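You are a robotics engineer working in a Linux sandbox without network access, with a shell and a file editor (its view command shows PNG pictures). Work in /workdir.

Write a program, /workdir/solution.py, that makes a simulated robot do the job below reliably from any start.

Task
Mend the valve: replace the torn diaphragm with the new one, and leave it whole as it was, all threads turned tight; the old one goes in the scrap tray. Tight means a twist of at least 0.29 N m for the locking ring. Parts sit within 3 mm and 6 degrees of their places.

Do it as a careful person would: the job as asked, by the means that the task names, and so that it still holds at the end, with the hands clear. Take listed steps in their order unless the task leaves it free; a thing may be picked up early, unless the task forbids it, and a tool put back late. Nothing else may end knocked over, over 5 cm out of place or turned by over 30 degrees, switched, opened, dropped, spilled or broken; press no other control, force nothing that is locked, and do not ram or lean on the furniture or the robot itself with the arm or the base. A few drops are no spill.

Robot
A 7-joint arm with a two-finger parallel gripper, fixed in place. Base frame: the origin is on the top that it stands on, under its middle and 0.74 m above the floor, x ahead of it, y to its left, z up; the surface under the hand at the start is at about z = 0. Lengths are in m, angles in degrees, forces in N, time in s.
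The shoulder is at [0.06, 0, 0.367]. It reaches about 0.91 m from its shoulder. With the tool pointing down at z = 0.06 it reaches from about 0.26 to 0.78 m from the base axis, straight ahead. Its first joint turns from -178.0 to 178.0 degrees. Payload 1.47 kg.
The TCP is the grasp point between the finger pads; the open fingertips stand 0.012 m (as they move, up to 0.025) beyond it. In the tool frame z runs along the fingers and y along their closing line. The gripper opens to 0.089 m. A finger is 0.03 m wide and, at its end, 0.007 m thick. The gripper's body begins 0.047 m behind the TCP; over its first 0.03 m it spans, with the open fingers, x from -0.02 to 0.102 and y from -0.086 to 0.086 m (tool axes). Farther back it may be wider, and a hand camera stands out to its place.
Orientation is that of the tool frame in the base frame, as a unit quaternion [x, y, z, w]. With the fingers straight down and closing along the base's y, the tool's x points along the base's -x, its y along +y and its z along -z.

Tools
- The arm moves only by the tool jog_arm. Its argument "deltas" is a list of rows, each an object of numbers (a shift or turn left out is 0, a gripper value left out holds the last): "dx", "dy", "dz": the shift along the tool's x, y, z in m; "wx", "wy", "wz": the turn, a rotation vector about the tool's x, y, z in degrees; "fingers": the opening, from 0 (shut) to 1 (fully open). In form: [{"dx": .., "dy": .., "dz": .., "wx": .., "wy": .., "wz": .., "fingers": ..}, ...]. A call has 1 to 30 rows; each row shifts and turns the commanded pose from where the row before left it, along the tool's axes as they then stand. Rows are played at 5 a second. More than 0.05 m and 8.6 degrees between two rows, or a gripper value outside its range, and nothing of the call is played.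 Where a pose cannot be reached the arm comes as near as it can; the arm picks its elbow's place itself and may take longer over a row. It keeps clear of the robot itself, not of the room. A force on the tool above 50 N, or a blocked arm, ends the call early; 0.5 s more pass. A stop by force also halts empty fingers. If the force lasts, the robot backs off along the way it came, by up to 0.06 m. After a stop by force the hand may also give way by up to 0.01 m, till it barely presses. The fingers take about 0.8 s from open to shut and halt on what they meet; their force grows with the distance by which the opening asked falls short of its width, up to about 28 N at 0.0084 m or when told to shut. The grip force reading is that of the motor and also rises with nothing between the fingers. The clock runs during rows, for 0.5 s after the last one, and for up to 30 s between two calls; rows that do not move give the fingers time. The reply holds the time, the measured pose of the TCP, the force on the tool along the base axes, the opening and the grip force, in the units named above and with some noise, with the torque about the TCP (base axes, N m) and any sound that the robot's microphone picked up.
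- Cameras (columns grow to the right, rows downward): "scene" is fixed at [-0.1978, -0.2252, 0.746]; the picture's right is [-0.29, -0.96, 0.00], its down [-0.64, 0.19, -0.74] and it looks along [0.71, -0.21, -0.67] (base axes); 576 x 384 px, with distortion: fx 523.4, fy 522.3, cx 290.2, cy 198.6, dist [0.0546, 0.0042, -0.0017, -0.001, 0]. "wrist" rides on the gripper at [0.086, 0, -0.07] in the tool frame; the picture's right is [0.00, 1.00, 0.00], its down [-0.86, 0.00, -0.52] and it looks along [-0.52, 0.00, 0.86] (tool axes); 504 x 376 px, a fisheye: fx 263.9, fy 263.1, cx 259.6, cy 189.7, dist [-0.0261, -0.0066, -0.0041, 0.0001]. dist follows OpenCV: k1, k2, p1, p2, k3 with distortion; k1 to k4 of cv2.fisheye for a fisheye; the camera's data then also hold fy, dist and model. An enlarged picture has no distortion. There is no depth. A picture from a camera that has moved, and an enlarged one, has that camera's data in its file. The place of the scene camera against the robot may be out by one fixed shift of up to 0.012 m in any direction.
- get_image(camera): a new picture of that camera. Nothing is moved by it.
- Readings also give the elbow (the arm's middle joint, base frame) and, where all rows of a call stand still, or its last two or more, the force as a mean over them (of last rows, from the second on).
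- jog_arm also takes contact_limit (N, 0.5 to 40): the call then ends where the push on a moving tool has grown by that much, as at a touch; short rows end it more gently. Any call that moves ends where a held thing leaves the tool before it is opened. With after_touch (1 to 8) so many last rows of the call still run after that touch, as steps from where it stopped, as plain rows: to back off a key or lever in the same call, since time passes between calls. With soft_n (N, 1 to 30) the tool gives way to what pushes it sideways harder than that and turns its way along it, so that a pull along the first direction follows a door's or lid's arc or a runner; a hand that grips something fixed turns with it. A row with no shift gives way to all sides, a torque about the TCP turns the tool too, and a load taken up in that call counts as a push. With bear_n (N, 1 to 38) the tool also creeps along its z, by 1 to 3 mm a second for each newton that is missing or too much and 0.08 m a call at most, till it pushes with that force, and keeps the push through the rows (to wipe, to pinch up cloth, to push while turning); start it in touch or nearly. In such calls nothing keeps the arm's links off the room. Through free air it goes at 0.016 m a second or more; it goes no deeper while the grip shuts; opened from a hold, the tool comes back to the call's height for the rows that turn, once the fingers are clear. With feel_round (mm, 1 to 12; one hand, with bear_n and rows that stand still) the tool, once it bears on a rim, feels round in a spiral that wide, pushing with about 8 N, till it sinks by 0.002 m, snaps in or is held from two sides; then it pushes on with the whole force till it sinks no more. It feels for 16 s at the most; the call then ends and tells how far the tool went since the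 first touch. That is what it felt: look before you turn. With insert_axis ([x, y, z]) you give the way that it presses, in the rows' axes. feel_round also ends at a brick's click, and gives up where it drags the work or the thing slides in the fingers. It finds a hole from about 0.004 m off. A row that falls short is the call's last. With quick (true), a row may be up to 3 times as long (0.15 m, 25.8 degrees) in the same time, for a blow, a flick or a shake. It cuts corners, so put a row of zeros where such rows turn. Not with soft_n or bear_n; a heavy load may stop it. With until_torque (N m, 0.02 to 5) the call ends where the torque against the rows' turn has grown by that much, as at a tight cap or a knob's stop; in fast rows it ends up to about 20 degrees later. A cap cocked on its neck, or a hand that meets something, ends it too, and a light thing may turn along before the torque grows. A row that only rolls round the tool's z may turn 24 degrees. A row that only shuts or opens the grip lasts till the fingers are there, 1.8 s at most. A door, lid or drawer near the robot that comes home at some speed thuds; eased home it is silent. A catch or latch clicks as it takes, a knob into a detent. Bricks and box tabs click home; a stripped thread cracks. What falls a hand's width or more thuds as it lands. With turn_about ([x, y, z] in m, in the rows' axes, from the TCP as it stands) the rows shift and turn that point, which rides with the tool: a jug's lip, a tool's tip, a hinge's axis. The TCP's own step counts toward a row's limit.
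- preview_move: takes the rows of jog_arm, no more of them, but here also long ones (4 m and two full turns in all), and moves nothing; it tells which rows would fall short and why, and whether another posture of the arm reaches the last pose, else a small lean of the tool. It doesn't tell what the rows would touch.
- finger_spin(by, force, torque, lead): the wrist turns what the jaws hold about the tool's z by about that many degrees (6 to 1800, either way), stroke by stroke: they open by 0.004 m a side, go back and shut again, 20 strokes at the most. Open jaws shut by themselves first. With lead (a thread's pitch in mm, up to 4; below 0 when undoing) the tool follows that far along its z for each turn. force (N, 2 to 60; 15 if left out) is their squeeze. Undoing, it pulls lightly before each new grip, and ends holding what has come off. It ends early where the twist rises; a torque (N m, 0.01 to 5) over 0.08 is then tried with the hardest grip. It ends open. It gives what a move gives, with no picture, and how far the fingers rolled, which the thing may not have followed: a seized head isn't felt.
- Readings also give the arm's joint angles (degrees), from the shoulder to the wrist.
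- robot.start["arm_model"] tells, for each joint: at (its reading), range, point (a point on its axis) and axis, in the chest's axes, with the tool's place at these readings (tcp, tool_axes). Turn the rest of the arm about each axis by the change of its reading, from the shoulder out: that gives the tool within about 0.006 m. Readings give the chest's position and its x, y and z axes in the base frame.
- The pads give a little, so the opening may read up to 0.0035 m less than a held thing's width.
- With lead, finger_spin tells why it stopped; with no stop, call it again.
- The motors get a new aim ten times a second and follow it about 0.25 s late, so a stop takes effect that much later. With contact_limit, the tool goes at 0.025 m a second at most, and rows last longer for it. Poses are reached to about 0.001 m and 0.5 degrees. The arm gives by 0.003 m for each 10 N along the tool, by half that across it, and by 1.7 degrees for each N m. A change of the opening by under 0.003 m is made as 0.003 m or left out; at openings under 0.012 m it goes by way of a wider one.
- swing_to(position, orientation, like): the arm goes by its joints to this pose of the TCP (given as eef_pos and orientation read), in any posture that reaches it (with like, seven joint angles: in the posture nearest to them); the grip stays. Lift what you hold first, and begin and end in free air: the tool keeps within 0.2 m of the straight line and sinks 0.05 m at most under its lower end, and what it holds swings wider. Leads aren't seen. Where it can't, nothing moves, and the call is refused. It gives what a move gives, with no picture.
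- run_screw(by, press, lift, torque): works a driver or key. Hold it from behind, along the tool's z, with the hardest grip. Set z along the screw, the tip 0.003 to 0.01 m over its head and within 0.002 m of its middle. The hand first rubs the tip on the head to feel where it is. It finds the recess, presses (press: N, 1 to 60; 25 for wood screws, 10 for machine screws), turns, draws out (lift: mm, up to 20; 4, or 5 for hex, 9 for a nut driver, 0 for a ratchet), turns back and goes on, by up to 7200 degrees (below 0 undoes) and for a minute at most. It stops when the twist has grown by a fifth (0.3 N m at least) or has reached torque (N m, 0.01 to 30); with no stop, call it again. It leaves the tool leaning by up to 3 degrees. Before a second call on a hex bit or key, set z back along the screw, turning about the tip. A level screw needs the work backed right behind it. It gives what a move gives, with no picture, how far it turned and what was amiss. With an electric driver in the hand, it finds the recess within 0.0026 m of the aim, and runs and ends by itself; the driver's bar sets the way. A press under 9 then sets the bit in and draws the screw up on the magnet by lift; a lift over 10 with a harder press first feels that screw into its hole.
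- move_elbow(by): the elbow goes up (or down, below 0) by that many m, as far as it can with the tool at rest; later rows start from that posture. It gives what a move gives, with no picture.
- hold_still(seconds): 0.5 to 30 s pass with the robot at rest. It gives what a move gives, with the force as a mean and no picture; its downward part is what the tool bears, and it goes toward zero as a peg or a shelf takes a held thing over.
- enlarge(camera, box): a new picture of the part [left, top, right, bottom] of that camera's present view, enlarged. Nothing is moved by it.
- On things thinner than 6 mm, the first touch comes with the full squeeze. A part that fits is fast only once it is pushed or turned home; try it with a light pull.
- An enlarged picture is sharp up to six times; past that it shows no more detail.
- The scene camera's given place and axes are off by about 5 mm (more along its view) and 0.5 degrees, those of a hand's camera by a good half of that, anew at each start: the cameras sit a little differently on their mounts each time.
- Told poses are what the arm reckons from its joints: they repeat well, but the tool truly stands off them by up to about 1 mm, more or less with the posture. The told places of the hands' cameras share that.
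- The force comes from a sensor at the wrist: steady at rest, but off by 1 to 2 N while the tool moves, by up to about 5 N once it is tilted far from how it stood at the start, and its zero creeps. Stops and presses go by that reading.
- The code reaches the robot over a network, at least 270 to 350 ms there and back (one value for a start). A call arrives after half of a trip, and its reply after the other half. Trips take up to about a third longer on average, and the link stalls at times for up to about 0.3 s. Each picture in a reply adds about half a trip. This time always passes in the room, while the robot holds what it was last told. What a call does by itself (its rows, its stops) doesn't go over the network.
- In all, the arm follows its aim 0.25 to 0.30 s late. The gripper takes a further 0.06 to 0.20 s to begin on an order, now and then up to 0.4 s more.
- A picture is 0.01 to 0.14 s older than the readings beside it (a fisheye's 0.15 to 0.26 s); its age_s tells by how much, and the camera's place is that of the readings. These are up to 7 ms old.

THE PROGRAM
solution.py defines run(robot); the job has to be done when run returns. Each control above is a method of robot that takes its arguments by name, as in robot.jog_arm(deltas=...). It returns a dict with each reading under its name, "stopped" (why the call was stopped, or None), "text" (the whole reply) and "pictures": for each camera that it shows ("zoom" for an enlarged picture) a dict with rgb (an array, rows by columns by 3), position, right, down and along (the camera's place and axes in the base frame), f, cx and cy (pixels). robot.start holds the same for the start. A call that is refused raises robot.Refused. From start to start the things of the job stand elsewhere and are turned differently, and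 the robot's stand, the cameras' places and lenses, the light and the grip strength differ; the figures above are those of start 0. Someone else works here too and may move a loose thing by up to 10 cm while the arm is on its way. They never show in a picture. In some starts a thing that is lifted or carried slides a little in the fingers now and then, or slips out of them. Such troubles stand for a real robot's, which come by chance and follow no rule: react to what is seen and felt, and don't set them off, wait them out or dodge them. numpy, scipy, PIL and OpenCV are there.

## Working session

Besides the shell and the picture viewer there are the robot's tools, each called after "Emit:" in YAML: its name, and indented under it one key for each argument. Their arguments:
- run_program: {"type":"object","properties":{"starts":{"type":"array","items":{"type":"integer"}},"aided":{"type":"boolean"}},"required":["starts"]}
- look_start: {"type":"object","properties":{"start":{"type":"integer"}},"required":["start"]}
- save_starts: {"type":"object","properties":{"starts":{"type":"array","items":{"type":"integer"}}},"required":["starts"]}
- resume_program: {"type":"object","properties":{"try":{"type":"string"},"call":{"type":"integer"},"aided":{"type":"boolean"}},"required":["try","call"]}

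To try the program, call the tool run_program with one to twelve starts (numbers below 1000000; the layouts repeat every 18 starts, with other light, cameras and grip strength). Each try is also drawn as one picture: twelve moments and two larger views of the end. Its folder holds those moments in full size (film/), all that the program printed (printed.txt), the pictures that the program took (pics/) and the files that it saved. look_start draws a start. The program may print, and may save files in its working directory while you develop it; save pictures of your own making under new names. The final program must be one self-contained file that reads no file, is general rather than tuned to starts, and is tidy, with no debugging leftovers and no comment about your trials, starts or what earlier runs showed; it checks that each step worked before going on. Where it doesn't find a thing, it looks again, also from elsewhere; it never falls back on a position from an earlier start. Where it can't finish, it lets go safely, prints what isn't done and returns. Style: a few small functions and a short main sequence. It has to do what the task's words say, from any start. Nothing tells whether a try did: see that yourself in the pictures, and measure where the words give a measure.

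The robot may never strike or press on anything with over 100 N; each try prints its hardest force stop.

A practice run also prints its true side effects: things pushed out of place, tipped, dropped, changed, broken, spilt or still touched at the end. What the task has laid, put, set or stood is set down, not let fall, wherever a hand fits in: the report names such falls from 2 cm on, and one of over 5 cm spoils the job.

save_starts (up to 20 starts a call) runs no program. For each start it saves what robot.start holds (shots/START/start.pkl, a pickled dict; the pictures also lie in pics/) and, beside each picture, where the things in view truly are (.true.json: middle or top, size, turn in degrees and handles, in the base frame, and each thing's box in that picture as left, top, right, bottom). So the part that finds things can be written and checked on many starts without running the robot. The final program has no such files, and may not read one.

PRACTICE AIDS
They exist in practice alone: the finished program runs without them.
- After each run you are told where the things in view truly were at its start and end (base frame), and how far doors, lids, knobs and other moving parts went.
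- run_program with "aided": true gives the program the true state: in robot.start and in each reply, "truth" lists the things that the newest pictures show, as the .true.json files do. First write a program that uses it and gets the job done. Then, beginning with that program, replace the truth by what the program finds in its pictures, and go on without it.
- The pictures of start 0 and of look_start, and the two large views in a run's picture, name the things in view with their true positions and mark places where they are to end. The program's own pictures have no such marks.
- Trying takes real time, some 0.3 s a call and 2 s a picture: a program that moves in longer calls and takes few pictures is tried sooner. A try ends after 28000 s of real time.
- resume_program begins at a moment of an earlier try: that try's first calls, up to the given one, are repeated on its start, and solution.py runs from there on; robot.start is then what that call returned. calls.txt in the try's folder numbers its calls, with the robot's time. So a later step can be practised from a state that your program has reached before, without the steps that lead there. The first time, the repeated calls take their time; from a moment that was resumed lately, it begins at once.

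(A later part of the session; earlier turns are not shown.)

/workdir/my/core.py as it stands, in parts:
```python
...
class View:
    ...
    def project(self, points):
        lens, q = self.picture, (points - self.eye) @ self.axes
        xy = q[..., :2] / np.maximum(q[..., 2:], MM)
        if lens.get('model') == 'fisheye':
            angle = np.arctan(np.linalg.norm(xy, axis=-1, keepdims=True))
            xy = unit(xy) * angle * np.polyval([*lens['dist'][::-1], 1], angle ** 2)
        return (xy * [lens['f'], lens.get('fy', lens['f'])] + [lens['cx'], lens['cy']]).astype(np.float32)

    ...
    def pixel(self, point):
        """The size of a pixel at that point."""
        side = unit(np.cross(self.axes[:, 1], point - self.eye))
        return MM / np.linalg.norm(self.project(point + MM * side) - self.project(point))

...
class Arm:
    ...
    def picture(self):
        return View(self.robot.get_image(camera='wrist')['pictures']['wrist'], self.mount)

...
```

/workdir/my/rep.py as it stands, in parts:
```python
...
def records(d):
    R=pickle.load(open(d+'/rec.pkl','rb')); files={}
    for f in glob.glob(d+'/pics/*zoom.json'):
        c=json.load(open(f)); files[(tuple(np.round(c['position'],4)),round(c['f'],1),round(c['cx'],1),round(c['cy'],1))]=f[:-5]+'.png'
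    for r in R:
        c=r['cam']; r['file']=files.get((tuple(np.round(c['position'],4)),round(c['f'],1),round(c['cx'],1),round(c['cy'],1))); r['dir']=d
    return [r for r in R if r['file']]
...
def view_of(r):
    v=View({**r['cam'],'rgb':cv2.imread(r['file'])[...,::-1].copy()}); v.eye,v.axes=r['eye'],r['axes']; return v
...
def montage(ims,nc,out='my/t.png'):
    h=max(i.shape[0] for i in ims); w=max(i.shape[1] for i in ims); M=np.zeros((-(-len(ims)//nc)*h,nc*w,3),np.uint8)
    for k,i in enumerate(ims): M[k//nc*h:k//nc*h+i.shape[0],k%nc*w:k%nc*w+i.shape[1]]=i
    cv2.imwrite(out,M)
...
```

```bash
cd /workdir && sed -n 640,1000p my/core.py; cat my/dev.py; cat my/build.sh; cat my/ed.py
```

```text
def survey(bench):
    """Find the valve, the tray and the new diaphragm."""
    find_valve(bench)
    view = bench.overview
    others = bench.lookouts(bench.valve)
    while True:
        bench.tray = bench.tray or find_tray(view, bench.valve)
        if NEW not in bench.places:
            guesses = candidates(view, NEW.shape, [Pose(bench.valve * FLAT)], 0.42)[:4]
            any(bench.inspect(NEW, guess, rise=3 * MM, tilt=0.1) for guess in guesses)
        if bench.tray and NEW in bench.places:
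            break
        if next(others, None) is None:
            raise Trouble('the scrap tray or the new diaphragm cannot be found')
        view = bench.arm.picture()
    calibrate(bench)
    bench.places.update({part: Pose(bench.valve + part.seat * UP) for part in (TORN, PLATE, SPRING, BONNET, RING)})
    bench.places[NEW] = Pose(bench.places[NEW].pos * FLAT)


# ---------------------------------------------------------------- handling parts

def grip_point(part, foot):
    return foot + (part.tips + Jaws(part.width).tip) * UP


def stand_up(bench, part):
    """Take a toppled part across its widest rim, and tip it back towards its foot on a free spot."""
    arm, pose = bench.arm, bench.places.pop(part)
    width, middle = 2 * part.shape.radius, pose.world(part.shape.waist * UP)
    opening, back = width + 0.02, np.clip(pose.tilt - 85, 0, 25)
    grips = []
    for turn in (180, 0):
        rot = pointing_down(bearing(pose.axis) + turn, middle) * pitch(-back)
        tcp = middle - rot.apply([0, 0, Jaws(width).tip - 0.008])
        tips = tcp + rot.apply([0.015, 0, Jaws(width).tip])
        grips.append(Pose(tcp + max(0.002 - tips[2], 0) * UP, rot))
    grip = max(grips, key=lambda hand: bench.room(part, hand, opening))
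    arm.fingers(opening)
    bench.travel(grip.pos * FLAT + 0.18 * UP, pointing_down(bearing(middle) + 180, middle))
    if bench.travel(grip.pos, grip.rot):
        raise Trouble(f'the fingers cannot get round the toppled {part.name}')
    arm.fingers(0)
    if abs(arm.width - width) > 0.008:
        raise Trouble(f'the fingers missed the toppled {part.name}')
    spot = arm.lost_at = bench.free_spot(nearest=0.45)
    outwards = pointing_down(bearing(spot) + 180, spot)
    arm.rise_to(0.16)
    bench.travel(spot + 0.12 * UP, outwards)
    arm.move(rot=outwards * pitch(min(pose.tilt - back, 55)))
    arm.lower_to(0.015, step=4 * MM, force=4)
    arm.fingers(opening)
    arm.rise_to(0.16)
    arm.move(rot=outwards)


def uncover(bench, part):
    """Find a part if it is lost, stand it up if it is toppled, and take off what has stuck to it."""
    for _ in range(4):
        if part not in bench.places:
            bench.search(part, bench.arm.lost_at)
        place = bench.places[part]
        on_top = [other for other, pose in bench.places.items()
                  if other.seat > part.seat and apart(pose.pos, place.pos) < 0.01 and not bench.in_valve(part)]
        if place.tilt > TOPPLED:
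            stand_up(bench, part)
        elif on_top:
            bench.places[on_top[0]] = Pose(place.pos + (on_top[0].seat - part.seat) * UP)
            park(bench, on_top[0])
        else:
            return place
    raise Trouble(f'the {part.name} cannot be got at')


def reach_round(bench, part):
    """Bring the open fingers round a part, following it if it has been moved."""
    arm = bench.arm
    for _ in range(5):
        expected = uncover(bench, part)
        tcp = grip_point(part, expected.pos)
        clear = (part.shape.height - part.tips + 0.012 + 0.025 * (part is RING and bench.in_valve(part))) * UP
        if abs(arm.width - part.opening) > 0.003:
            arm.fingers(part.opening)
        blocked = bench.travel(tcp + clear, bench.roomiest_turn(part, tcp))
        pose = None if blocked else bench.inspect(part, expected, side=5 * MM)
        if pose is None:
            bench.search(part, expected.pos)
            continue
        tcp = grip_point(part, pose.pos + (bench.valve - pose.pos) * FLAT / 2 * bench.in_valve(part))
        arm.settle(tcp + clear)
        touched = arm.lower_to(tcp[2], step=4 * MM)
        if not touched and bench.inspect(part, pose) and apart(bench.places[part].pos, pose.pos) < 1.5 * MM:
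            arm.settle(tcp)
            return
        arm.rise_to(tcp[2] + clear[2])
    raise Trouble(f'the fingers cannot get round the {part.name}')


def take(bench, part):
    """Get a part into the hand, from the table or out of the valve."""
    arm = bench.arm
    if arm.held is part:
        return
    reach_round(bench, part)
    arm.fingers(0)
    if abs(arm.width - part.width) > 0.003:
        raise Trouble(f'the fingers missed the {part.name}')
    seen = arm.tool.inv() * bench.places[part]
    bench.in_hand = Pose(seen.pos * [1, 0, 1], pitch(np.degrees(np.arctan2(seen.axis[0], seen.axis[2]))))
    if part is RING and bench.in_valve(part):
        unscrew(bench)
    arm.held = part
    del bench.places[part]


def look_at_load(bench):
    """See how the held part sits in the fingers, for it may have slid."""
    arm, part = bench.arm, bench.arm.held
    guess = arm.tool * bench.in_hand
    shape = Squeezed(part.shape, arm.width / STEM) if part in (NEW, TORN) else part.shape
    view = arm.zoom(guess.world(part.shape.height / 2 * UP), part.shape.radius + 0.016)
    pose, share = locate(view, shape, guess, 0.4 * MM, 4 * MM, 3, [(Jaws(arm.width), arm.tool)])
    if share > 0.4:
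        bench.in_hand = arm.tool.inv() * pose


def is_seated(bench, part):
    """Whether a picture shows the part level in its place in the valve."""
    home = Pose(bench.valve + part.seat * UP)
    pose = bench.inspect(part, home, side=MM, rise=3 * MM, tilt=4)
    if not pose or apart(pose.pos, home.pos) > 2.5 * MM or pose.tilt > 4:
        return False
    if abs(pose.pos - home.pos)[2] > 1.7 * MM + 0.08 * part.shape.vagueness:
        return False
    bench.places[part] = Pose(pose.pos * FLAT + home.pos[2] * UP)
    return True


def let_go(bench):
    """Open the fingers and draw them up off the part."""
    arm, part = bench.arm, bench.arm.held
    bench.places[part] = Pose((arm.tool * bench.in_hand).pos)
    arm.fingers(part.opening)
    arm.rise_to(arm.aim.pos[2] + part.shape.height - part.tips + 0.015)


def set_down(bench, foot):
    """Lower the load till it stands at that point, let go, and see that it stays there."""
    arm, part = bench.arm, bench.arm.held
    rot = pointing_down(bench.yaw, foot)
    tcp = foot - rot.apply(bench.in_hand.pos)
    if not bench.travel(tcp + 0.008 * UP, rot):
        arm.lower_to(tcp[2] - 0.006, step=1.5 * MM)
    if arm.tool.pos[2] > tcp[2] + 0.006:
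        bench.shunned.append(foot)
        raise Trouble(f'something is in the way of the {part.name}')
    let_go(bench)
    if not bench.inspect(part, Pose(foot)):
        bench.search(part, foot)


def insert(bench, part):
    """Lower the held part into its place in the valve; the ring goes as far as its thread."""
    arm = bench.arm
    rot = pointing_down(bench.yaw, bench.valve)
    top = max(top[2] for top, _ in bench.obstacles())
    bench.travel(bench.valve * FLAT + (top + 0.01) * UP - rot.apply(bench.in_hand.pos), rot)
    look_at_load(bench)
    axis = np.mean([bench.places[guide].pos if guide else bench.valve for guide in GUIDES[part]], 0)
    rot, lean = arm.aim.rot, np.cross((arm.tool * bench.in_hand).axis, UP)
    if np.linalg.norm(lean) > np.radians(2):
        rot = Rot.from_rotvec(lean) * rot
    tcp = axis * FLAT + bench.valve[2] * UP - (rot * arm.aim.rot.inv() * arm.tool.rot).apply(bench.in_hand.pos)
    arm.move(tcp * FLAT + arm.aim.pos[2] * UP, rot)
    home = tcp[2] + part.seat + THREAD * (part is RING)
    if not arm.lower_to(tcp[2] + part.mouth + 0.003, step=5 * MM):
        arm.settle(tcp + (part.mouth + 0.002) * UP)
        arm.lower_to(home - 0.003, step=1.5 * MM)
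    if arm.tool.pos[2] > home + 1.2 * MM:
        arm.jog([{}] * 15, bear_n=5, soft_n=1)
    if arm.tool.pos[2] > home + 2 * MM:
        arm.jog([{}] * 15, bear_n=5, feel_round=3)
    if arm.tool.pos[2] > home + 2 * MM:
        raise Trouble(f'the {part.name} does not go home')


# ---------------------------------------------------------------- the thread

STROKE = (-35, 85)      # the hand's turns between which it works the ring
LEAD = PITCH * (STROKE[1] - STROKE[0]) / 360


def regrip_ring(bench, turn, height):
    """Open the fingers, turn the hand, and take the ring afresh."""
    arm = bench.arm
    arm.fingers(RING.opening)
    arm.move(rot=pointing_down(bench.yaw + turn, bench.valve), turn=8)
    arm.settle(bench.valve * FLAT + height * UP, within=0.6 * MM)
    arm.fingers(0)


def unscrew(bench):
    """Turn the ring back, stroke by stroke, till a light pull lifts it."""
    arm = bench.arm
    height = arm.tool.pos[2]
    free = grip_point(RING, bench.valve + (RING.seat + THREAD) * UP)[2]
    for _ in range(14):
        regrip_ring(bench, STROKE[0], height)
        height = min(height + LEAD, free + LEAD)
        arm.move(arm.aim.pos * FLAT + height * UP, pointing_down(bench.yaw + STROKE[1], bench.valve))
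        if height > free - LEAD:
            if not arm.move(arm.aim.pos + 0.005 * UP, step=MM, contact_limit=4):
                return
            arm.move(arm.aim.pos * FLAT + height * UP)
    raise Trouble('the locking ring does not come off')


def screw_down(bench):
    """Turn the ring back till its thread drops in, then on till the twist shows it tight."""
    arm = bench.arm
    end = grip_point(RING, bench.valve + RING.seat * UP)[2]
    height, arm.held = end + THREAD, None
    bench.places[RING] = Pose(bench.valve + (RING.seat + THREAD) * UP)
    arm.jog([{'wz': -STROKE[1] / 10}] * 10, bear_n=3)
    for _ in range(14):
        regrip_ring(bench, STROKE[1], height)
        height = max(height - LEAD, end - LEAD)
        if arm.move(arm.aim.pos * FLAT + height * UP, pointing_down(bench.yaw + STROKE[0], bench.valve),
                    turn=4 if height < end + LEAD else 8, until_torque=0.3):
            break
    twists = [0.0]
    for _ in range(12):
        arm.move(rot=arm.aim.rot * Rot.from_euler('z', 1.5, degrees=True))
        twists.append(arm.reply['torque'][2])
        if min(twists[-2:]) > TIGHT:
            return
    raise Trouble('the locking ring does not get tight')


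# ---------------------------------------------------------------- the job

def park(bench, part):
    """Take a part out of the valve and stand it on the table."""
    take(bench, part)
    set_down(bench, bench.free_spot())
    if bench.in_valve(part):
        raise Trouble(f'the {part.name} is still in the valve')


def scrap(bench, part):
    """Lay a part in the scrap tray."""
    arm = bench.arm
    take(bench, part)

    def target():
        spots = bench.tray.world(grid(1, 0.25).reshape(-1, 3) * [0.012, 0.025, 0])
        return min(spots, key=lambda spot: apart(spot, bench.tray.pos) + 5 * max(apart(spot, 0), 0.745))
    over = target() + 0.13 * UP
    bench.travel(over, pointing_down(bench.yaw, over))
    bench.tray = find_tray(arm.picture(), over) or bench.tray
    set_down(bench, target())
    arm.rise_to(over[2])
    bench.tray = find_tray(arm.picture(), over) or bench.tray
    if not bench.in_tray(bench.places[part]) or bench.places[part].tilt > TOPPLED:
        raise Trouble(f'the {part.name} is not in the tray')


def fit(bench, part):
    """Put a part into the valve, and see that it sits right."""
    take(bench, part)
    insert(bench, part)
    if part is RING:
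        screw_down(bench)
        bench.arm.fingers(RING.opening)
        bench.arm.rise_to(bench.valve[2] + 0.09)
        bench.arm.move(rot=pointing_down(bench.yaw, bench.valve))
    else:
        let_go(bench)
    if not is_seated(bench, part):
        raise Trouble(f'the {part.name} does not sit right')


def back_off(bench):
    """Draw the hand up out of the work, with its load if it has one."""
    arm = bench.arm
    if not arm.held and arm.reply['grip_force'] > 3:
        arm.fingers(min(arm.width + 0.016, 0.089))
    arm.rise_to(0.15)


def persist(bench, step, part, tries=4):
    """Do a step; back off and try again where it fails."""
    for _ in range(tries - 1):
        try:
            return step(bench, part)
        except Trouble as trouble:
            print(f'Trying again, as {trouble}.')
            back_off(bench)
    step(bench, part)


def leave(bench):
    """Put down what the hand holds, and take it clear."""
    back_off(bench)
    if bench.arm.held:
        set_down(bench, bench.free_spot())
    bench.arm.rise_to(0.22)


def run(robot):
    bench = Bench(robot)
    steps = [(park, RING), (park, BONNET), (park, SPRING), (park, PLATE), (scrap, TORN),
             (fit, NEW), (fit, PLATE), (fit, SPRING), (fit, BONNET), (fit, RING)]
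    try:
        survey(bench)
        while steps:
            persist(bench, *steps[0])
            steps.pop(0)
        print('The valve is mended.')
    except (Trouble, robot.Refused) as trouble:
        print(f'Stopped, as {trouble}. Not done:', ', '.join(f'{step.__name__} the {part.name}' for step, part in steps))
    try:
        leave(bench)
    except (Trouble, robot.Refused) as trouble:
        print(f'The hand may not be clear, as {trouble}.')


# ======== development wrapper (not part of the final program)
import pickle, traceback, sys
_T={}; _N=[0]; _LOG=open('log.txt','w'); _REC=[]; _B=[None]
def _log(*a): print(*a,file=_LOG,flush=True)
def _f(v): return '['+' '.join(f'{x*1000:.1f}' for x in v)+']'
def _foot(t):
    c=np.array(t['centre']); h={'locking ring':.024,'valve bonnet':.041,'valve spring':.014,'support plate':.014}.get(t['name'],.022); return c-[0,0,h/2]
DROP={}; AIM=0; STOP_AFTER=None; _RNG=[None]; _DONE=set()
def _inject(k):
    b=_B[0]; h=b.arm.held if b else None; rows=k['deltas']
    if not h or len(k)>1 or len(rows)<4 or np.hypot(rows[0].get('dx',0),rows[0].get('dy',0))<0.012: return k
    if _RNG[0] is None: _RNG[0]=np.random.default_rng(int(abs(b.valve[0])*1e7)+int(abs(b.arm.mount[0])*1e8))
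    key=(h.name,_STEP[0])
    if key in _DONE: return k
    _DONE.add(key)
    if _RNG[0].random()>DROP.get(h.name.split()[-1],0): return k
    i=int(_RNG[0].integers(0,len(rows)-1)); rows=[dict(r) for r in rows[:i+2]]; rows[i]['fingers']=min(1,(h.width+0.012)/0.089); rows.append({'fingers':0})
    _log('INJECT',h.name,'row',i,'of',len(k['deltas'])); return dict(deltas=rows)
_STEP=[None]
class _Proxy:
    def __init__(s,r): s.r=r; s.start=r.start; s.Refused=r.Refused; s.note(r.start); s.t=0
    def note(s,r):
        for t in r.get('truth') or []:
            if 'centre' not in t: continue
            o=_T.get(t['name']); _T[t['name']]=t
            b=_B[0]; held=b.arm.held if b else None
            if o and not (held and held.name==t['name']) and t['name']!='locking ring' and (np.abs(np.array(o['centre'])-t['centre']).max()>0.0025 or abs(o['tilt']-t['tilt'])>2):
                _log(f"      MOVED {t['name']} {_f(_foot(o))}->{_f(_foot(t))} tilt {t['tilt']}")
    def __getattr__(s,n):
        def f(**k):
            if n=='jog_arm': k=_inject(k)
            r=getattr(s.r,n)(**k); _N[0]+=1
            if 'eef_pos' in r:
                s.t=r['time']
                ex=[l for l in r['text'].split('\n') if l.split(':')[0] not in ('taken','time','eef_pos','orientation','force','mean force','torque','gripper_width','grip_force','joint angles','elbow','chest position','chest axes',"joints allow a turn about the tool's z of") and 'changed by as much' not in l and 'torque grew' not in l and 'of its own' not in l]
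                o=' '.join(f'{a}={b}' for a,b in k.items() if a not in('deltas','position','orientation','like'))
                _log(f"   #{_N[0]} t{s.t} {sys._getframe(1).f_code.co_name if n!='jog_arm' else len(k['deltas'])} {o} p{_f(r['eef_pos'])} w{r['gripper_width']*1000:.1f} F{r['force']} M{r['torque'][2]} {'STOP' if r['stopped'] else ''}",('NOTE '+' | '.join(ex)[:200]) if ex else '')
            s.note(r); return r
        return f
_locate=locate
def locate(view,shape,guess,side,rise,tilt,others=()):
    pose,share=_locate(view,shape,guess,side,rise,tilt,others); k=dict(side=side,rise=rise,tilt=tilt,others=others)
    name=next((p.name for p in (TORN,NEW,PLATE,SPRING,BONNET,RING) if p.shape is getattr(shape,'shape',shape)),'body' if shape is BODY else 'whole')
    t=_T.get(name); fr=sys._getframe(1); who=[]
    while fr and len(who)<2:
        if fr.f_code.co_name not in('spot','inspect','<genexpr>','<listcomp>'): who.append(fr.f_code.co_name)
        fr=fr.f_back
    _log(f"  SEE #{_N[0]} {name} {'<'.join(who)} share {share:.2f} at {_f(pose.pos)} tilt {pose.tilt:.1f} dguess {_f(pose.pos-guess.pos)}",f"err {_f(pose.world(getattr(shape,'shape',shape).height/2*UP)-t['centre'])} ttilt {t['tilt']}" if t else '')
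    _REC.append(dict(n=_N[0],name=name,who=who,cam={a:b for a,b in view.picture.items() if a!='rgb'},eye=view.eye,axes=view.axes,guess=(guess.pos,guess.rot.as_quat()),pose=(pose.pos,pose.rot.as_quat()),share=share,truth=t,squeeze=getattr(shape,'scale',[1,1])[1],
        k={a:b for a,b in k.items() if a!='others'},others=[(s.opening if isinstance(s,Jaws) else next((p.name for p in (TORN,NEW,PLATE,SPRING,BONNET,RING) if p.shape is s),'body'),q.pos,q.rot.as_quat()) for s,q in k.get('others',())]))
    return pose,share
_persist=persist
def persist(bench,step,part,**k):
    _STEP[0]=step.__name__
    if STOP_AFTER==(step.__name__,part.name): raise Trouble('dev stop')
    _log('STEP',step.__name__,part.name,'call',_N[0]); return _persist(bench,step,part,**k)
_init=Bench.__init__
def _binit(s,r): _init(s,r); _B[0]=s
Bench.__init__=_binit
_cal=calibrate
def calibrate(b): _cal(b); _log('MOUNT',_f(b.arm.mount[:3]),np.degrees(b.arm.mount[3:]).round(2),'valve',_f(b.valve),'yaw',b.yaw)
_tinit=Trouble.__init__
def _ti(s,m): _tinit(s,m); _log('TROUBLE',_N[0],m)
Trouble.__init__=_ti
_run=run
def run(robot):
    try: _run(_Proxy(robot))
    finally: pickle.dump(_REC,open('rec.pkl','wb')); _log('END',_N[0])
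#!/bin/bash
# usage: my/build.sh 'extra python'
cd /workdir; cat my/core.py my/dev.py > solution.py; echo "$1" >> solution.py; python3 -c "import solution"; rm -f log.txt
s=open('my/core.py').read()
def rep(a,b):
    global s
    assert s.count(a)==1,(s.count(a),a)
    s=s.replace(a,b)
def between(a,b,new):
    global s
    assert s.count(a)==1,(s.count(a),a)
    i=s.index(a); j=s.index(b,i); s=s[:i]+new+s[j:]
def save(): open('my/core.py','w').write(s)
```

```bash
cd /workdir && grep -n -E "STEP|TROUBLE|MOVED|INJECT|MOUNT" runs/022_start121/log.txt | cut -c1-170
```

```text
19:MOUNT [-1.4 -0.9 0.7] [0.21 0.11 0.09] valve [304.2 -232.8 66.0] yaw 42.0
20:STEP park locking ring call 18
102:STEP park valve bonnet call 101
133:STEP park valve spring call 133
155:INJECT valve spring row 6 of 9
157:TROUBLE 155 the valve spring slipped out of the fingers
199:      MOVED valve spring [330.0 -392.0 0.0]->[326.0 -372.0 0.0] tilt 0
201:      MOVED valve spring [326.0 -372.0 0.0]->[327.0 -375.0 0.0] tilt 0
203:      MOVED valve spring [327.0 -375.0 0.0]->[327.0 -381.0 0.0] tilt 0
205:      MOVED valve spring [327.0 -381.0 0.0]->[328.0 -384.0 0.0] tilt 0
210:      MOVED valve spring [328.0 -385.0 0.0]->[329.0 -392.0 0.0] tilt 0
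243:STEP park support plate call 213
258:INJECT support plate row 5 of 9
260:TROUBLE 228 the support plate slipped out of the fingers
301:      MOVED support plate [165.0 -402.0 0.0]->[162.0 -378.0 0.0] tilt 0
304:      MOVED support plate [162.0 -378.0 0.0]->[164.0 -385.0 0.0] tilt 0
306:      MOVED support plate [164.0 -385.0 0.0]->[166.0 -389.0 0.0] tilt 0
311:      MOVED support plate [167.0 -391.0 0.0]->[172.0 -396.0 0.0] tilt 0
316:TROUBLE 265 something is in the way of the support plate
322:      MOVED support plate [385.0 -513.0 3.0]->[385.0 -513.0 0.0] tilt 0
326:STEP scrap torn diaphragm call 273
343:INJECT torn diaphragm row 1 of 9
345:TROUBLE 290 the torn diaphragm slipped out of the fingers
472:TROUBLE 358 the fingers cannot get round the toppled torn diaphragm
505:      MOVED torn diaphragm [372.0 -218.0 0.0]->[372.0 -218.0 128.0] tilt 131
507:      MOVED torn diaphragm [372.0 -218.0 128.0]->[316.0 -575.0 123.0] tilt 157
509:      MOVED torn diaphragm [316.0 -575.0 123.0]->[316.0 -575.0 84.0] tilt 157
511:      MOVED torn diaphragm [316.0 -575.0 84.0]->[326.0 -593.0 91.0] tilt 149
513:      MOVED torn diaphragm [326.0 -593.0 91.0]->[357.0 -643.0 0.0] tilt 0
514:TROUBLE 379 the arm was stopped: stopped in row 15: the held thing left the tool; the commanded pose is now the measured one
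558:      MOVED torn diaphragm [357.0 -643.0 0.0]->[349.0 -632.0 0.0] tilt 0
566:      MOVED torn diaphragm [353.0 -636.0 0.0]->[358.0 -643.0 0.0] tilt 0
603:STEP fit new diaphragm call 446
619:INJECT new diaphragm row 2 of 4
621:TROUBLE 462 the new diaphragm slipped out of the fingers
777:TROUBLE 540 the new diaphragm cannot be found
925:TROUBLE 603 the new diaphragm cannot be found
1075:TROUBLE 674 the new diaphragm cannot be found
```

```bash
cd /workdir && sed -n 150,243p runs/022_start121/log.txt | cut -c1-200
```

```text
   #150 t263.9 1  p[303.9 -233.6 101.5] w37.6 F[0.2, 0.0, 0.0] M0.01  
   #151 t265.0 1  p[303.4 -232.4 100.1] w37.6 F[0.3, -0.1, 0.1] M0.0  
   #152 t266.0 1  p[304.6 -233.3 100.1] w37.6 F[0.2, -0.1, 0.1] M0.01  
   #153 t267.8 1  p[304.6 -233.3 100.0] w24.9 F[0.1, 0.1, 0.2] M0.01  
   #154 t270.6 3  p[304.4 -232.5 129.9] w24.9 F[0.4, 0.9, -0.3] M-0.01  
INJECT valve spring row 6 of 9
   #155 t274.0 9  p[343.7 -446.0 130.1] w0.0 F[0.1, 0.4, -0.1] M0.0  NOTE heard: thud
TROUBLE 155 the valve spring slipped out of the fingers
   #156 t275.5 1  p[343.7 -446.0 130.0] w16.0 F[0.0, 0.3, 0.1] M0.0  
   #157 t276.6 1  p[343.7 -446.0 150.9] w16.0 F[-0.1, 1.1, 0.1] M0.0  
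   #158 t279.5 10  p[343.8 -445.5 340.2] w16.0 F[0.2, 0.6, -0.3] M0.0  
   #159 t280.5 1  p[337.6 -419.4 340.5] w16.0 F[0.3, 0.6, -0.1] M0.0  
   #160 t281.8 zoom seconds=0.5 p[337.6 -419.4 340.4] w16.0 F[0.1, 0.4, 0.2] M0.0  
  SEE #161 valve spring guesses<search share 0.23 at [299.3 -234.8 72.8] tilt 0.0 dguess [-4.9 -2.0 -0.2] err [-30.7 157.2 72.8] ttilt 0
  SEE #161 valve spring guesses<search share 0.57 at [331.4 -391.7 -0.1] tilt 0.0 dguess [-0.3 -1.7 -0.1] err [1.4 0.3 -0.1] ttilt 0
  SEE #161 valve spring guesses<search share 0.15 at [529.3 -410.8 -0.0] tilt 0.0 dguess [-0.4 -0.8 -0.0] err [199.3 -18.8 -0.0] ttilt 0
  SEE #161 valve spring guesses<search share 0.16 at [534.5 -273.8 0.1] tilt 0.0 dguess [0.8 0.2 0.1] err [204.5 118.2 0.1] ttilt 0
  SEE #161 valve spring guesses<search share 0.13 at [293.7 -359.9 -0.1] tilt 0.0 dguess [-0.0 -3.9 -0.1] err [-36.3 32.1 -0.1] ttilt 0
  SEE #161 valve spring guesses<search share 0.41 at [246.6 -305.1 11.8] tilt 87.9 dguess [0.9 0.9 0.1] err [-89.8 84.2 5.0] ttilt 0
  SEE #161 valve spring guesses<search share 0.58 at [475.4 -296.3 11.7] tilt 86.9 dguess [-0.3 -0.3 -0.0] err [150.4 90.8 5.1] ttilt 0
  SEE #161 valve spring guesses<search share 0.44 at [470.1 -322.2 11.7] tilt 85.5 dguess [0.4 -0.2 -0.0] err [145.0 64.9 5.3] ttilt 0
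  SEE #161 valve spring guesses<search share 0.51 at [305.1 -419.1 11.8] tilt 85.1 dguess [-0.6 0.9 0.0] err [-27.9 -20.8 5.4] ttilt 0
  SEE #161 valve spring guesses<search share 0.39 at [555.2 -288.7 11.7] tilt 95.6 dguess [1.5 -0.7 0.0] err [220.4 108.4 4.1] ttilt 0
  SEE #161 valve spring guesses<search share 0.42 at [553.5 -271.5 11.6] tilt 83.7 dguess [-0.2 -1.5 -0.1] err [228.3 115.4 5.4] ttilt 0
  SEE #161 valve spring guesses<search share 0.52 at [553.8 -269.3 11.8] tilt 91.7 dguess [0.1 0.7 0.1] err [227.6 116.9 4.6] ttilt 0
  SEE #161 valve spring guesses<search share 0.29 at [473.9 -309.5 11.8] tilt 92.8 dguess [0.2 0.5 0.0] err [147.7 76.6 4.4] ttilt 0
   #162 t287.9 zoom seconds=0.5 p[337.6 -419.4 340.4] w16.0 F[0.2, 0.3, 0.1] M0.0  
  SEE #163 valve spring search<uncover share 0.30 at [480.0 -299.8 12.2] tilt 85.3 dguess [4.6 -3.5 0.4] err [154.9 87.2 5.7] ttilt 0
   #164 t289.8 zoom seconds=0.5 p[337.6 -419.4 340.4] w16.0 F[0.3, 0.4, 0.0] M0.0  
  SEE #165 valve spring search<uncover share 0.60 at [331.3 -391.3 -0.0] tilt 0.0 dguess [-0.1 0.4 0.0] err [1.3 0.7 -0.0] ttilt 0
   #166 t292.2 5  p[308.2 -286.1 340.0] w16.0 F[0.2, 0.4, -0.3] M0.0  
   #167 t293.6 zoom seconds=0.5 p[308.3 -286.6 340.1] w16.0 F[0.1, 0.5, -0.2] M0.0  
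  SEE #168 valve spring search<uncover share 0.64 at [331.0 -391.3 -0.1] tilt 0.0 dguess [-0.3 -0.0 -0.0] err [1.0 0.7 -0.1] ttilt 0
   #169 t295.5 1  p[308.3 -286.6 340.1] w38.0 F[0.2, 0.4, -0.4] M0.0  
   #170 t297.1 4  p[325.0 -365.0 339.9] w38.0 F[0.5, 0.1, 0.4] M0.0  
   #171 t309.6 29 contact_limit=5 p[326.0 -364.9 50.4] w38.0 F[0.5, 0.5, -0.3] M0.0  
   #172 t310.9 zoom seconds=0.5 p[325.9 -364.9 50.6] w38.0 F[0.5, 0.5, 0.0] M0.0  
  SEE #173 valve spring reach_round<take share 0.60 at [330.2 -391.5 -0.1] tilt 0.0 dguess [-0.7 -0.2 -0.0] err [0.2 0.5 -0.1] ttilt 0
   #174 t312.4 1  p[324.7 -365.3 50.5] w38.0 F[0.6, 0.4, -0.2] M0.01  
   #175 t313.7 2  p[328.4 -380.9 50.9] w38.0 F[0.6, 0.7, -0.1] M0.0  
   #176 t314.7 1  p[329.1 -386.6 50.7] w38.0 F[0.1, 0.6, -0.5] M0.01  
   #177 t315.7 1  p[330.6 -389.7 51.6] w38.0 F[0.3, 0.5, -0.5] M0.01  
   #178 t316.8 1  p[329.6 -390.9 51.5] w38.0 F[-0.1, 0.2, -0.2] M0.01  
   #179 t317.8 1  p[329.8 -390.8 51.4] w38.0 F[-0.3, 0.4, -0.4] M0.0  
   #180 t318.9 1  p[331.2 -391.6 51.8] w38.0 F[-0.1, 0.4, 0.0] M0.02  
   #181 t321.1 7 contact_limit=3 p[330.6 -392.1 26.6] w38.0 F[0.2, -0.2, -0.1] M0.01  
   #182 t322.4 zoom seconds=0.5 p[330.5 -392.1 26.6] w38.0 F[0.3, 0.3, 0.1] M0.01  
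  SEE #183 valve spring reach_round<take share 0.67 at [329.0 -391.9 -0.1] tilt 0.0 dguess [-1.2 -0.4 -0.0] err [-1.0 0.1 -0.1] ttilt 0
   #184 t323.9 1  p[325.0 -365.1 26.4] w38.0 F[0.0, 0.4, 0.0] M0.01  
      MOVED valve spring [330.0 -392.0 0.0]->[326.0 -372.0 0.0] tilt 0
   #185 t325.2 2  p[328.7 -380.6 26.8] w38.0 F[-0.1, 0.7, -0.4] M0.01  
      MOVED valve spring [326.0 -372.0 0.0]->[327.0 -375.0 0.0] tilt 0
   #186 t326.2 1  p[329.4 -387.5 27.7] w38.0 F[-0.2, 0.6, -0.2] M0.0  
      MOVED valve spring [327.0 -375.0 0.0]->[327.0 -381.0 0.0] tilt 0
   #187 t327.2 1  p[330.1 -389.8 26.8] w38.0 F[0.1, 0.8, -0.1] M0.01  
      MOVED valve spring [327.0 -381.0 0.0]->[328.0 -384.0 0.0] tilt 0
   #188 t328.3 1  p[330.1 -390.3 27.8] w38.0 F[0.0, 0.6, -0.6] M0.01  
   #189 t329.3 1  p[329.3 -391.6 26.5] w38.0 F[0.1, 0.6, -0.6] M0.01  
   #190 t330.3 1  p[330.7 -391.3 27.6] w38.0 F[-0.1, 0.4, -0.4] M0.01  
   #191 t331.8 1  p[330.6 -391.4 27.5] w23.6 F[0.0, 0.5, -0.6] M0.02  
      MOVED valve spring [328.0 -385.0 0.0]->[329.0 -392.0 0.0] tilt 0
   #192 t334.0 1  p[329.9 -390.7 34.4] w23.6 F[0.1, 0.4, -0.5] M0.01  
   #193 t336.8 10  p[330.0 -391.1 129.4] w23.6 F[0.1, 0.4, -0.5] M0.0  
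   #194 t338.5 4  p[345.3 -445.6 130.1] w23.6 F[0.3, 0.6, -0.5] M0.0  
   #195 t343.1 10 contact_limit=5 p[344.7 -445.5 34.8] w23.6 F[0.0, 0.3, -0.4] M0.0  
   #196 t345.4 9 contact_limit=3 p[345.4 -445.4 27.6] w23.6 F[-0.2, 0.3, 0.2] M0.0 STOP 
   #197 t346.8 1  p[345.4 -445.4 27.5] w38.0 F[0.0, 0.6, -0.3] M0.0  
   #198 t348.1 2  p[344.6 -444.7 54.0] w38.0 F[-0.3, 0.2, -0.6] M0.0  
   #199 t349.4 zoom seconds=0.5 p[344.8 -445.1 54.2] w38.0 F[-0.1, 0.5, -0.4] M0.0  
   #201 t351.2 zoom seconds=0.5 p[344.8 -445.1 54.2] w38.0 F[-0.2, 0.4, -0.6] M0.0  
   #203 t353.0 zoom seconds=0.5 p[344.8 -445.1 54.2] w38.0 F[-0.3, 0.4, -0.5] M0.0  
  SEE #204 valve spring set_down<park share 0.08 at [350.8 -469.0 0.1] tilt 0.0 dguess [1.6 3.8 0.1] err [6.8 -22.0 0.1] ttilt 0
   #205 t357.3 15  p[344.1 -444.4 339.3] w38.0 F[0.0, 0.3, -0.7] M0.01  
   #206 t358.4 1  p[349.2 -472.5 339.2] w38.0 F[0.0, 0.2, -0.3] M0.0  
   #207 t359.7 zoom seconds=0.5 p[348.5 -472.7 339.6] w38.0 F[0.3, 0.3, -0.3] M0.01  
  SEE #208 valve spring guesses<search share 0.27 at [298.2 -238.1 72.5] tilt 0.0 dguess [-6.0 -5.2 -0.5] err [-45.8 208.9 72.5] ttilt 0
  SEE #208 valve spring guesses<search share 0.57 at [345.1 -446.1 -0.0] tilt 0.0 dguess [-0.1 -1.3 -0.0] err [1.1 0.9 -0.0] ttilt 0
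  SEE #208 valve spring guesses<search share 0.56 at [345.1 -446.1 -0.1] tilt 0.0 dguess [-2.1 -3.3 -0.1] err [1.1 0.9 -0.1] ttilt 0
  SEE #208 valve spring guesses<search share 0.13 at [560.1 -380.7 0.1] tilt 0.0 dguess [0.9 0.2 0.1] err [216.1 66.3 0.1] ttilt 0
  SEE #208 valve spring guesses<search share 0.09 at [448.0 -402.5 0.1] tilt 0.0 dguess [0.7 0.4 0.1] err [104.0 44.5 0.1] ttilt 0
  SEE #208 valve spring guesses<search share 0.43 at [451.0 -322.1 11.8] tilt 93.9 dguess [-0.2 0.7 0.0] err [112.0 120.0 4.3] ttilt 0
  SEE #208 valve spring guesses<search share 0.39 at [471.0 -321.9 11.8] tilt 85.8 dguess [-0.2 0.9 0.1] err [122.1 130.0 5.3] ttilt 0
  SEE #208 valve spring guesses<search share 0.38 at [440.5 -335.9 11.8] tilt 85.8 dguess [1.2 -1.0 0.0] err [102.3 107.4 5.3] ttilt 0
  SEE #208 valve spring guesses<search share 0.47 at [462.2 -336.0 11.7] tilt 91.1 dguess [1.0 -1.2 -0.1] err [123.2 106.0 4.5] ttilt 0
  SEE #208 valve spring guesses<search share 0.28 at [557.6 -446.2 12.0] tilt 103.5 dguess [4.4 -5.4 0.2] err [209.3 6.1 3.3] ttilt 0
  SEE #208 valve spring guesses<search share 0.30 at [455.7 -339.5 11.7] tilt 88.0 dguess [0.5 -0.6 -0.0] err [105.8 111.3 5.0] ttilt 0
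  SEE #208 valve spring guesses<search share 0.34 at [453.2 -328.0 11.8] tilt 94.6 dguess [0.0 0.8 0.0] err [113.3 113.4 4.2] ttilt 0
  SEE #208 valve spring guesses<search share 0.36 at [458.7 -339.7 11.7] tilt 88.4 dguess [-0.6 -0.9 -0.1] err [109.8 112.2 4.9] ttilt 0
   #209 t366.7 zoom seconds=0.5 p[348.5 -472.7 339.5] w38.0 F[0.0, 0.4, -0.3] M0.01  
  SEE #210 valve spring search<set_down share 0.58 at [345.2 -445.7 -0.0] tilt 0.0 dguess [0.1 0.4 0.0] err [1.2 1.3 -0.0] ttilt 0
   #211 t369.0 4  p[334.9 -365.4 339.5] w38.0 F[0.2, 0.1, 0.1] M0.0  
   #212 t370.4 zoom seconds=0.5 p[335.0 -365.7 339.4] w38.0 F[-0.2, 0.1, 0.0] M0.0  
  SEE #213 valve spring search<set_down share 0.56 at [345.4 -445.9 0.0] tilt 0.0 dguess [0.2 -0.2 0.0] err [1.4 1.1 0.0] ttilt 0
STEP park support plate call 213
```

```bash
cd /workdir && cat my/rep.py; echo ------; cat my/t9.py; echo ------; cat my/t5.py | head -50; ls runs | tail -30
```

```text
import sys; sys.path.insert(0,'my')
from core import *
import pickle,glob,json,os
PARTS={p.name:p for p in (TORN,NEW,PLATE,SPRING,BONNET,RING)}
def shape_of(n): return Jaws(n) if isinstance(n,float) else BODY if n=='body' else WHOLE_VALVE if n=='whole' else PARTS[n].shape
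def P(t): return Pose(t[0],Rot.from_quat(t[1]))
def foot(t):
    h={'locking ring':.024,'valve bonnet':.041,'valve spring':.014,'support plate':.014}.get(t['name'],.022); return np.array(t['centre'])-[0,0,h/2]
def fmt(v): return '['+' '.join(f'{x*1000:.1f}' for x in v)+']'
def records(d):
    R=pickle.load(open(d+'/rec.pkl','rb')); files={}
    for f in glob.glob(d+'/pics/*zoom.json'):
        c=json.load(open(f)); files[(tuple(np.round(c['position'],4)),round(c['f'],1),round(c['cx'],1),round(c['cy'],1))]=f[:-5]+'.png'
    for r in R:
        c=r['cam']; r['file']=files.get((tuple(np.round(c['position'],4)),round(c['f'],1),round(c['cx'],1),round(c['cy'],1))); r['dir']=d
    return [r for r in R if r['file']]
def rshape(r): return Squeezed(shape_of(r['name']),r['squeeze']) if r.get('squeeze',1)!=1 else shape_of(r['name'])
def view_of(r):
    v=View({**r['cam'],'rgb':cv2.imread(r['file'])[...,::-1].copy()}); v.eye,v.axes=r['eye'],r['axes']; return v
def others_of(r): return [(shape_of(n),P((p,q))) for n,p,q in r['others']]
def overlay(v,S,pose,others,text='',scale=1.2):
    im=cv2.resize(v.picture['rgb'][...,::-1].copy(),None,fx=scale,fy=scale,interpolation=cv2.INTER_CUBIC)
    pts,al=outline(v,S,pose,others,1.2*MM)
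    if len(pts):
        reach=0.4*max(MM,3*v.pixel(pose.pos)); _,o,c=nearest_edges(v,pts,al,reach)
        for u,ok in zip((v.project(pts)+.5)*scale-.5,(abs(o)<reach/2)&(c>0.3)): cv2.circle(im,tuple(np.round(u*16).astype(int)),12,(0,255,0) if ok else (0,0,255),-1,cv2.LINE_AA,4)
    cv2.putText(im,text,(3,14),0,0.5,(0,255,255),1); return im
def montage(ims,nc,out='my/t.png'):
    h=max(i.shape[0] for i in ims); w=max(i.shape[1] for i in ims); M=np.zeros((-(-len(ims)//nc)*h,nc*w,3),np.uint8)
    for k,i in enumerate(ims): M[k//nc*h:k//nc*h+i.shape[0],k%nc*w:k%nc*w+i.shape[1]]=i
    cv2.imwrite(out,M)
if __name__=='__main__':
    ims=[]; sc=float(os.environ.get('S',1.1))
    for a in sys.argv[2:]:
        if a.startswith('runs/'): R=records(a); continue
        n,_,key=a.partition(':')
        for r in R:
            if r['n']==int(n) and key in r['name']:
                ims.append(overlay(view_of(r),rshape(r),P(r['pose']),others_of(r),f"{r['dir'][5:]} {r['n']} {r['name']} {r['share']:.2f}",sc)); break
    montage(ims,int(sys.argv[1]))
def file_view(f,mount=np.zeros(6)):
    c=json.load(open(f[:-4]+'.json')); c={k:(np.array(v) if k in('position','right','down','along') else v) for k,v in c.items()}; c['rgb']=cv2.imread(f)[...,::-1].copy(); return View(c,mount)
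def mount_of(d):
    import re
    m=re.search(r'MOUNT \[(.*?)\] \[(.*?)\]',open(d+'/log.txt').read()); return np.r_[np.array(m[1].split(),float)*MM,np.radians(np.array(m[2].split(),float))]
------
from rep import *
import time
d='runs/019_start121'; mt=mount_of(d); T=np.array([.488,-.526,0]); ims=[]
for f in sorted(glob.glob(d+'/pics/*zoom.png'))[-66:-44]:
    v=file_view(f,mt)
    if v.pixel(T)>0.4*MM and v.shows(T):
        t0=time.time(); S=SPRING.shape
        c=np.array(v.picture['rgb'].shape[1::-1])/2; ray=v.axes@[(c[0]-v.picture['cx'])/v.picture['f'],(c[1]-v.picture['cy'])/v.picture['f'],1]; mid=v.eye-ray*v.eye[2]/ray[2]
        G=candidates(v,S,[S.resting(mid,90,a) for a in np.arange(0.,360,20)],0.18)[:6]
        F=[locate(v,S,g,3*MM,MM,8) for g in G]
        print(f[-12:],round(v.pixel(T)*1e3,2),f'{time.time()-t0:.1f}s',[(fmt(p.world(.007*UP)),round(bearing(p.axis)),round(s,2)) for p,s in F])
        p,s=max(F,key=lambda x:x[1]); ims.append(overlay(v,S,p,[],f'{s:.2f}',1.4))
montage(ims[:4],2)
------
from rep import *
import core,time
class Helix:
    vagueness=0.01
    def __init__(s,radius,wire,height,turns=4.5,flat=0.75):
        s.mid,s.wire,s.height=radius*MM,wire*MM,height*MM; s.radius=s.mid+s.wire; s.turns=turns
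        s.knots=[flat,turns-flat],[s.wire,s.height-s.wire]
    def line(s,t): return s.mid*heading(360*t)+np.interp(t,*s.knots)[...,None]*UP
    def holds(s,p):
        t=np.arctan2(p[...,1],p[...,0])/(2*np.pi)%1+np.arange(np.ceil(s.turns)).reshape(-1,*[1]*(p.ndim-1))
        return ((np.hypot(np.hypot(p[...,0],p[...,1])-s.mid,p[...,2]-np.interp(t,*s.knots))<0.85*s.wire)&(t<s.turns)).any(0)
    def edges(s,eye,gap):
        t=np.arange(0,s.turns,gap/(2*np.pi*s.mid)); line=s.line(t); along=unit(s.line(t+.01)-line)
        side=s.wire*unit(np.cross(along,line-eye))
        return np.vstack([line+side,line-side]),np.vstack([along,along])
if __name__=='__main__':
  R=[r for d in sorted(glob.glob('runs/017_*')) for r in records(d) if r['name']=='valve spring' and r['share']>0.4 and r['truth']['tilt']<2]
  Vs=[view_of(r) for r in R]
  rng=np.random.default_rng(0)
  def test(S,label,tilt=None,yawerr=0,phases=None):
    E=[];rng=np.random.default_rng(0);t0=time.time()
    for r,v in zip(R,Vs):
        k=dict(r['k']); 
        if tilt is not None: k['tilt']=tilt
        g=foot(r['truth'])+rng.normal(size=3)*np.array([k['side'],k['side'],k['rise']])*0.4
        res=[locate(v,S,Pose(g,Rot.from_euler('z',a,degrees=True)),others=others_of(r),**k) for a in (phases if phases is not None else [r['truth']['yaw']+yawerr])]
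        p,sh=max(res,key=lambda x:x[1])
        e=p.world(.007*UP)-r['truth']['centre']
        E.append([e@heading(45.)*1e3,e@heading(135.)*1e3,e[2]*1e3,p.tilt,sh])
    E=np.array(E); print(label,'mean',E.mean(0).round(2),'sd',E.std(0).round(2),'max',abs(E).max(0).round(1)[:4],'minshare',E[:,4].min().round(2),f'{(time.time()-t0)/len(R):.2f}s')
  test(SPRING.shape,'rings'); test(SPRING.shape,'rings t0',0.1)
  for mid,w in ((11.25,.8),(11.25,.7),(11.25,.9),(11.5,.8)):
    test(Helix(mid,w,14),f'helix {mid} {w}')
  for ye in (-45,-22,22,45,180): test(Helix(11.25,.8,14),f'helix yawerr {ye}',yawerr=ye)
018_start10
018_start102
018_start105
018_start106
018_start107
018_start108
018_start109
018_start110
018_start111
018_start112
018_start113
018_start114
019_start115
019_start116
019_start117
019_start118
019_start119
019_start120
019_start121
019_start122
019_start123
019_start124
019_start125
019_start126
020_start115
021_start115
022_start115
022_start121
022_start127
022_start128
```

```bash
cd /workdir && for r in 022_start115 022_start127 022_start128; do echo $r; grep -n -E "STEP|TROUBLE|MOVED|INJECT|MOUNT" runs/$r/log.txt | cut -c1-150 | head -30; done; ls runs/022_start115 runs/022_start115/pics | head -40
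```

```text
022_start115
26:MOUNT [1.8 2.4 5.2] [-0.22  0.14  0.05] valve [409.5 -197.4 66.0] yaw 40.0
27:STEP park locking ring call 31
105:STEP park valve bonnet call 110
135:STEP park valve spring call 141
164:INJECT valve spring row 4 of 7
166:TROUBLE 172 the valve spring slipped out of the fingers
330:TROUBLE 270 the valve spring cannot be found
479:TROUBLE 341 the valve spring cannot be found
639:TROUBLE 434 the valve spring cannot be found
022_start127
19:MOUNT [-0.4 0.6 7.2] [-0.22 -0.22 -0.13] valve [481.0 -198.0 66.0] yaw 42.0
20:STEP park locking ring call 18
107:STEP park valve bonnet call 104
134:INJECT valve bonnet row 4 of 6
136:TROUBLE 131 the valve bonnet slipped out of the fingers
183:STEP park valve spring call 164
206:INJECT valve spring row 1 of 8
208:TROUBLE 187 the valve spring slipped out of the fingers
372:TROUBLE 285 the valve spring cannot be found
526:TROUBLE 357 the valve spring cannot be found
685:TROUBLE 442 the valve spring cannot be found
022_start128
22:MOUNT [-0.6 -2.1 4.3] [-0.02 -0.15 -0.11] valve [374.8 -304.1 66.0] yaw 42.0
23:STEP park locking ring call 23
93:INJECT locking ring row 9 of 11
95:TROUBLE 93 the locking ring slipped out of the fingers
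269:TROUBLE 166 the locking ring cannot be found
422:      MOVED scrap tray [556.0 -521.0 1.0]->[545.0 -532.0 1.0] tilt 0
423:TROUBLE 233 the fingers missed the toppled locking ring
425:      MOVED scrap tray [545.0 -532.0 1.0]->[549.0 -529.0 1.0] tilt 0
469:TROUBLE 260 the arm was stopped: stopped in row 4: the force on the tool passed its limit at 50 N (the readings are from after the stop); the comm
runs/022_start115:
calls.txt
film
film.png
log.txt
pics
printed.txt
rec.pkl
solution.py

runs/022_start115/pics:
000_scene.json
000_scene.png
000_wrist.json
000_wrist.png
004_wrist.json
004_wrist.png
006_zoom.json
006_zoom.png
009_zoom.json
009_zoom.png
013_zoom.json
013_zoom.png
015_zoom.json
015_zoom.png
017_zoom.json
017_zoom.png
021_zoom.json
021_zoom.png
023_zoom.json
023_zoom.png
026_zoom.json
026_zoom.png
030_zoom.json
030_zoom.png
034_zoom.json
034_zoom.png
036_zoom.json
036_zoom.png
038_zoom.json
```

```bash
cd /workdir && cat > my/t10.py <<'E'
from rep import *
ims=[]
for d,ns in (('runs/022_start115',(178,)),('runs/022_start127',(193,)),('runs/022_start121',(468,)),('runs/022_start128',(99,))):
    R=records(d)
    r=[r for r in R if r['n']>=ns[0]-3 and 'guesses' in r['who'][0]][0]
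    v=view_of(r); im=v.picture['rgb'][...,::-1].copy(); t=r['truth']; print(d,r['n'],t,im.shape,v.pixel(np.array(t['centre'])))
    u=v.project(np.array(t['centre'])); cv2.circle(im,tuple(u.astype(int)),30,(0,255,255),1); ims.append(im)
montage(ims,2)
E
python3 my/t10.py
```

```text
runs/022_start115 178 {'name': 'valve spring', 'centre': [0.289, -0.192, 0.012], 'size': [0.025, 0.024, 0.014], 'yaw': 164.0, 'tilt': 90, 'foot_top_z': [-0.004, 0.027]} (504, 504, 3) 0.0011308921
runs/022_start127 197 {'name': 'valve spring', 'centre': [0.466, -0.262, 0.012], 'size': [0.025, 0.024, 0.014], 'yaw': -120.0, 'tilt': 90, 'foot_top_z': [0.0, 0.024]} (504, 504, 3) 0.0010805207
runs/022_start121 468 {'name': 'new diaphragm', 'centre': [0.276, -0.107, 0.011], 'size': [0.041, 0.041, 0.022], 'yaw': -153.0, 'tilt': 131, 'foot_top_z': [-0.017, 0.039]} (504, 504, 3) 0.001111729
runs/022_start128 98 {'name': 'locking ring', 'centre': [0.377, -0.46, 0.012], 'size': [0.06, 0.06, 0.024], 'yaw': 108.0, 'tilt': 0, 'foot_top_z': [0.0, 0.024]} (504, 504, 3) 0.0010875642
```

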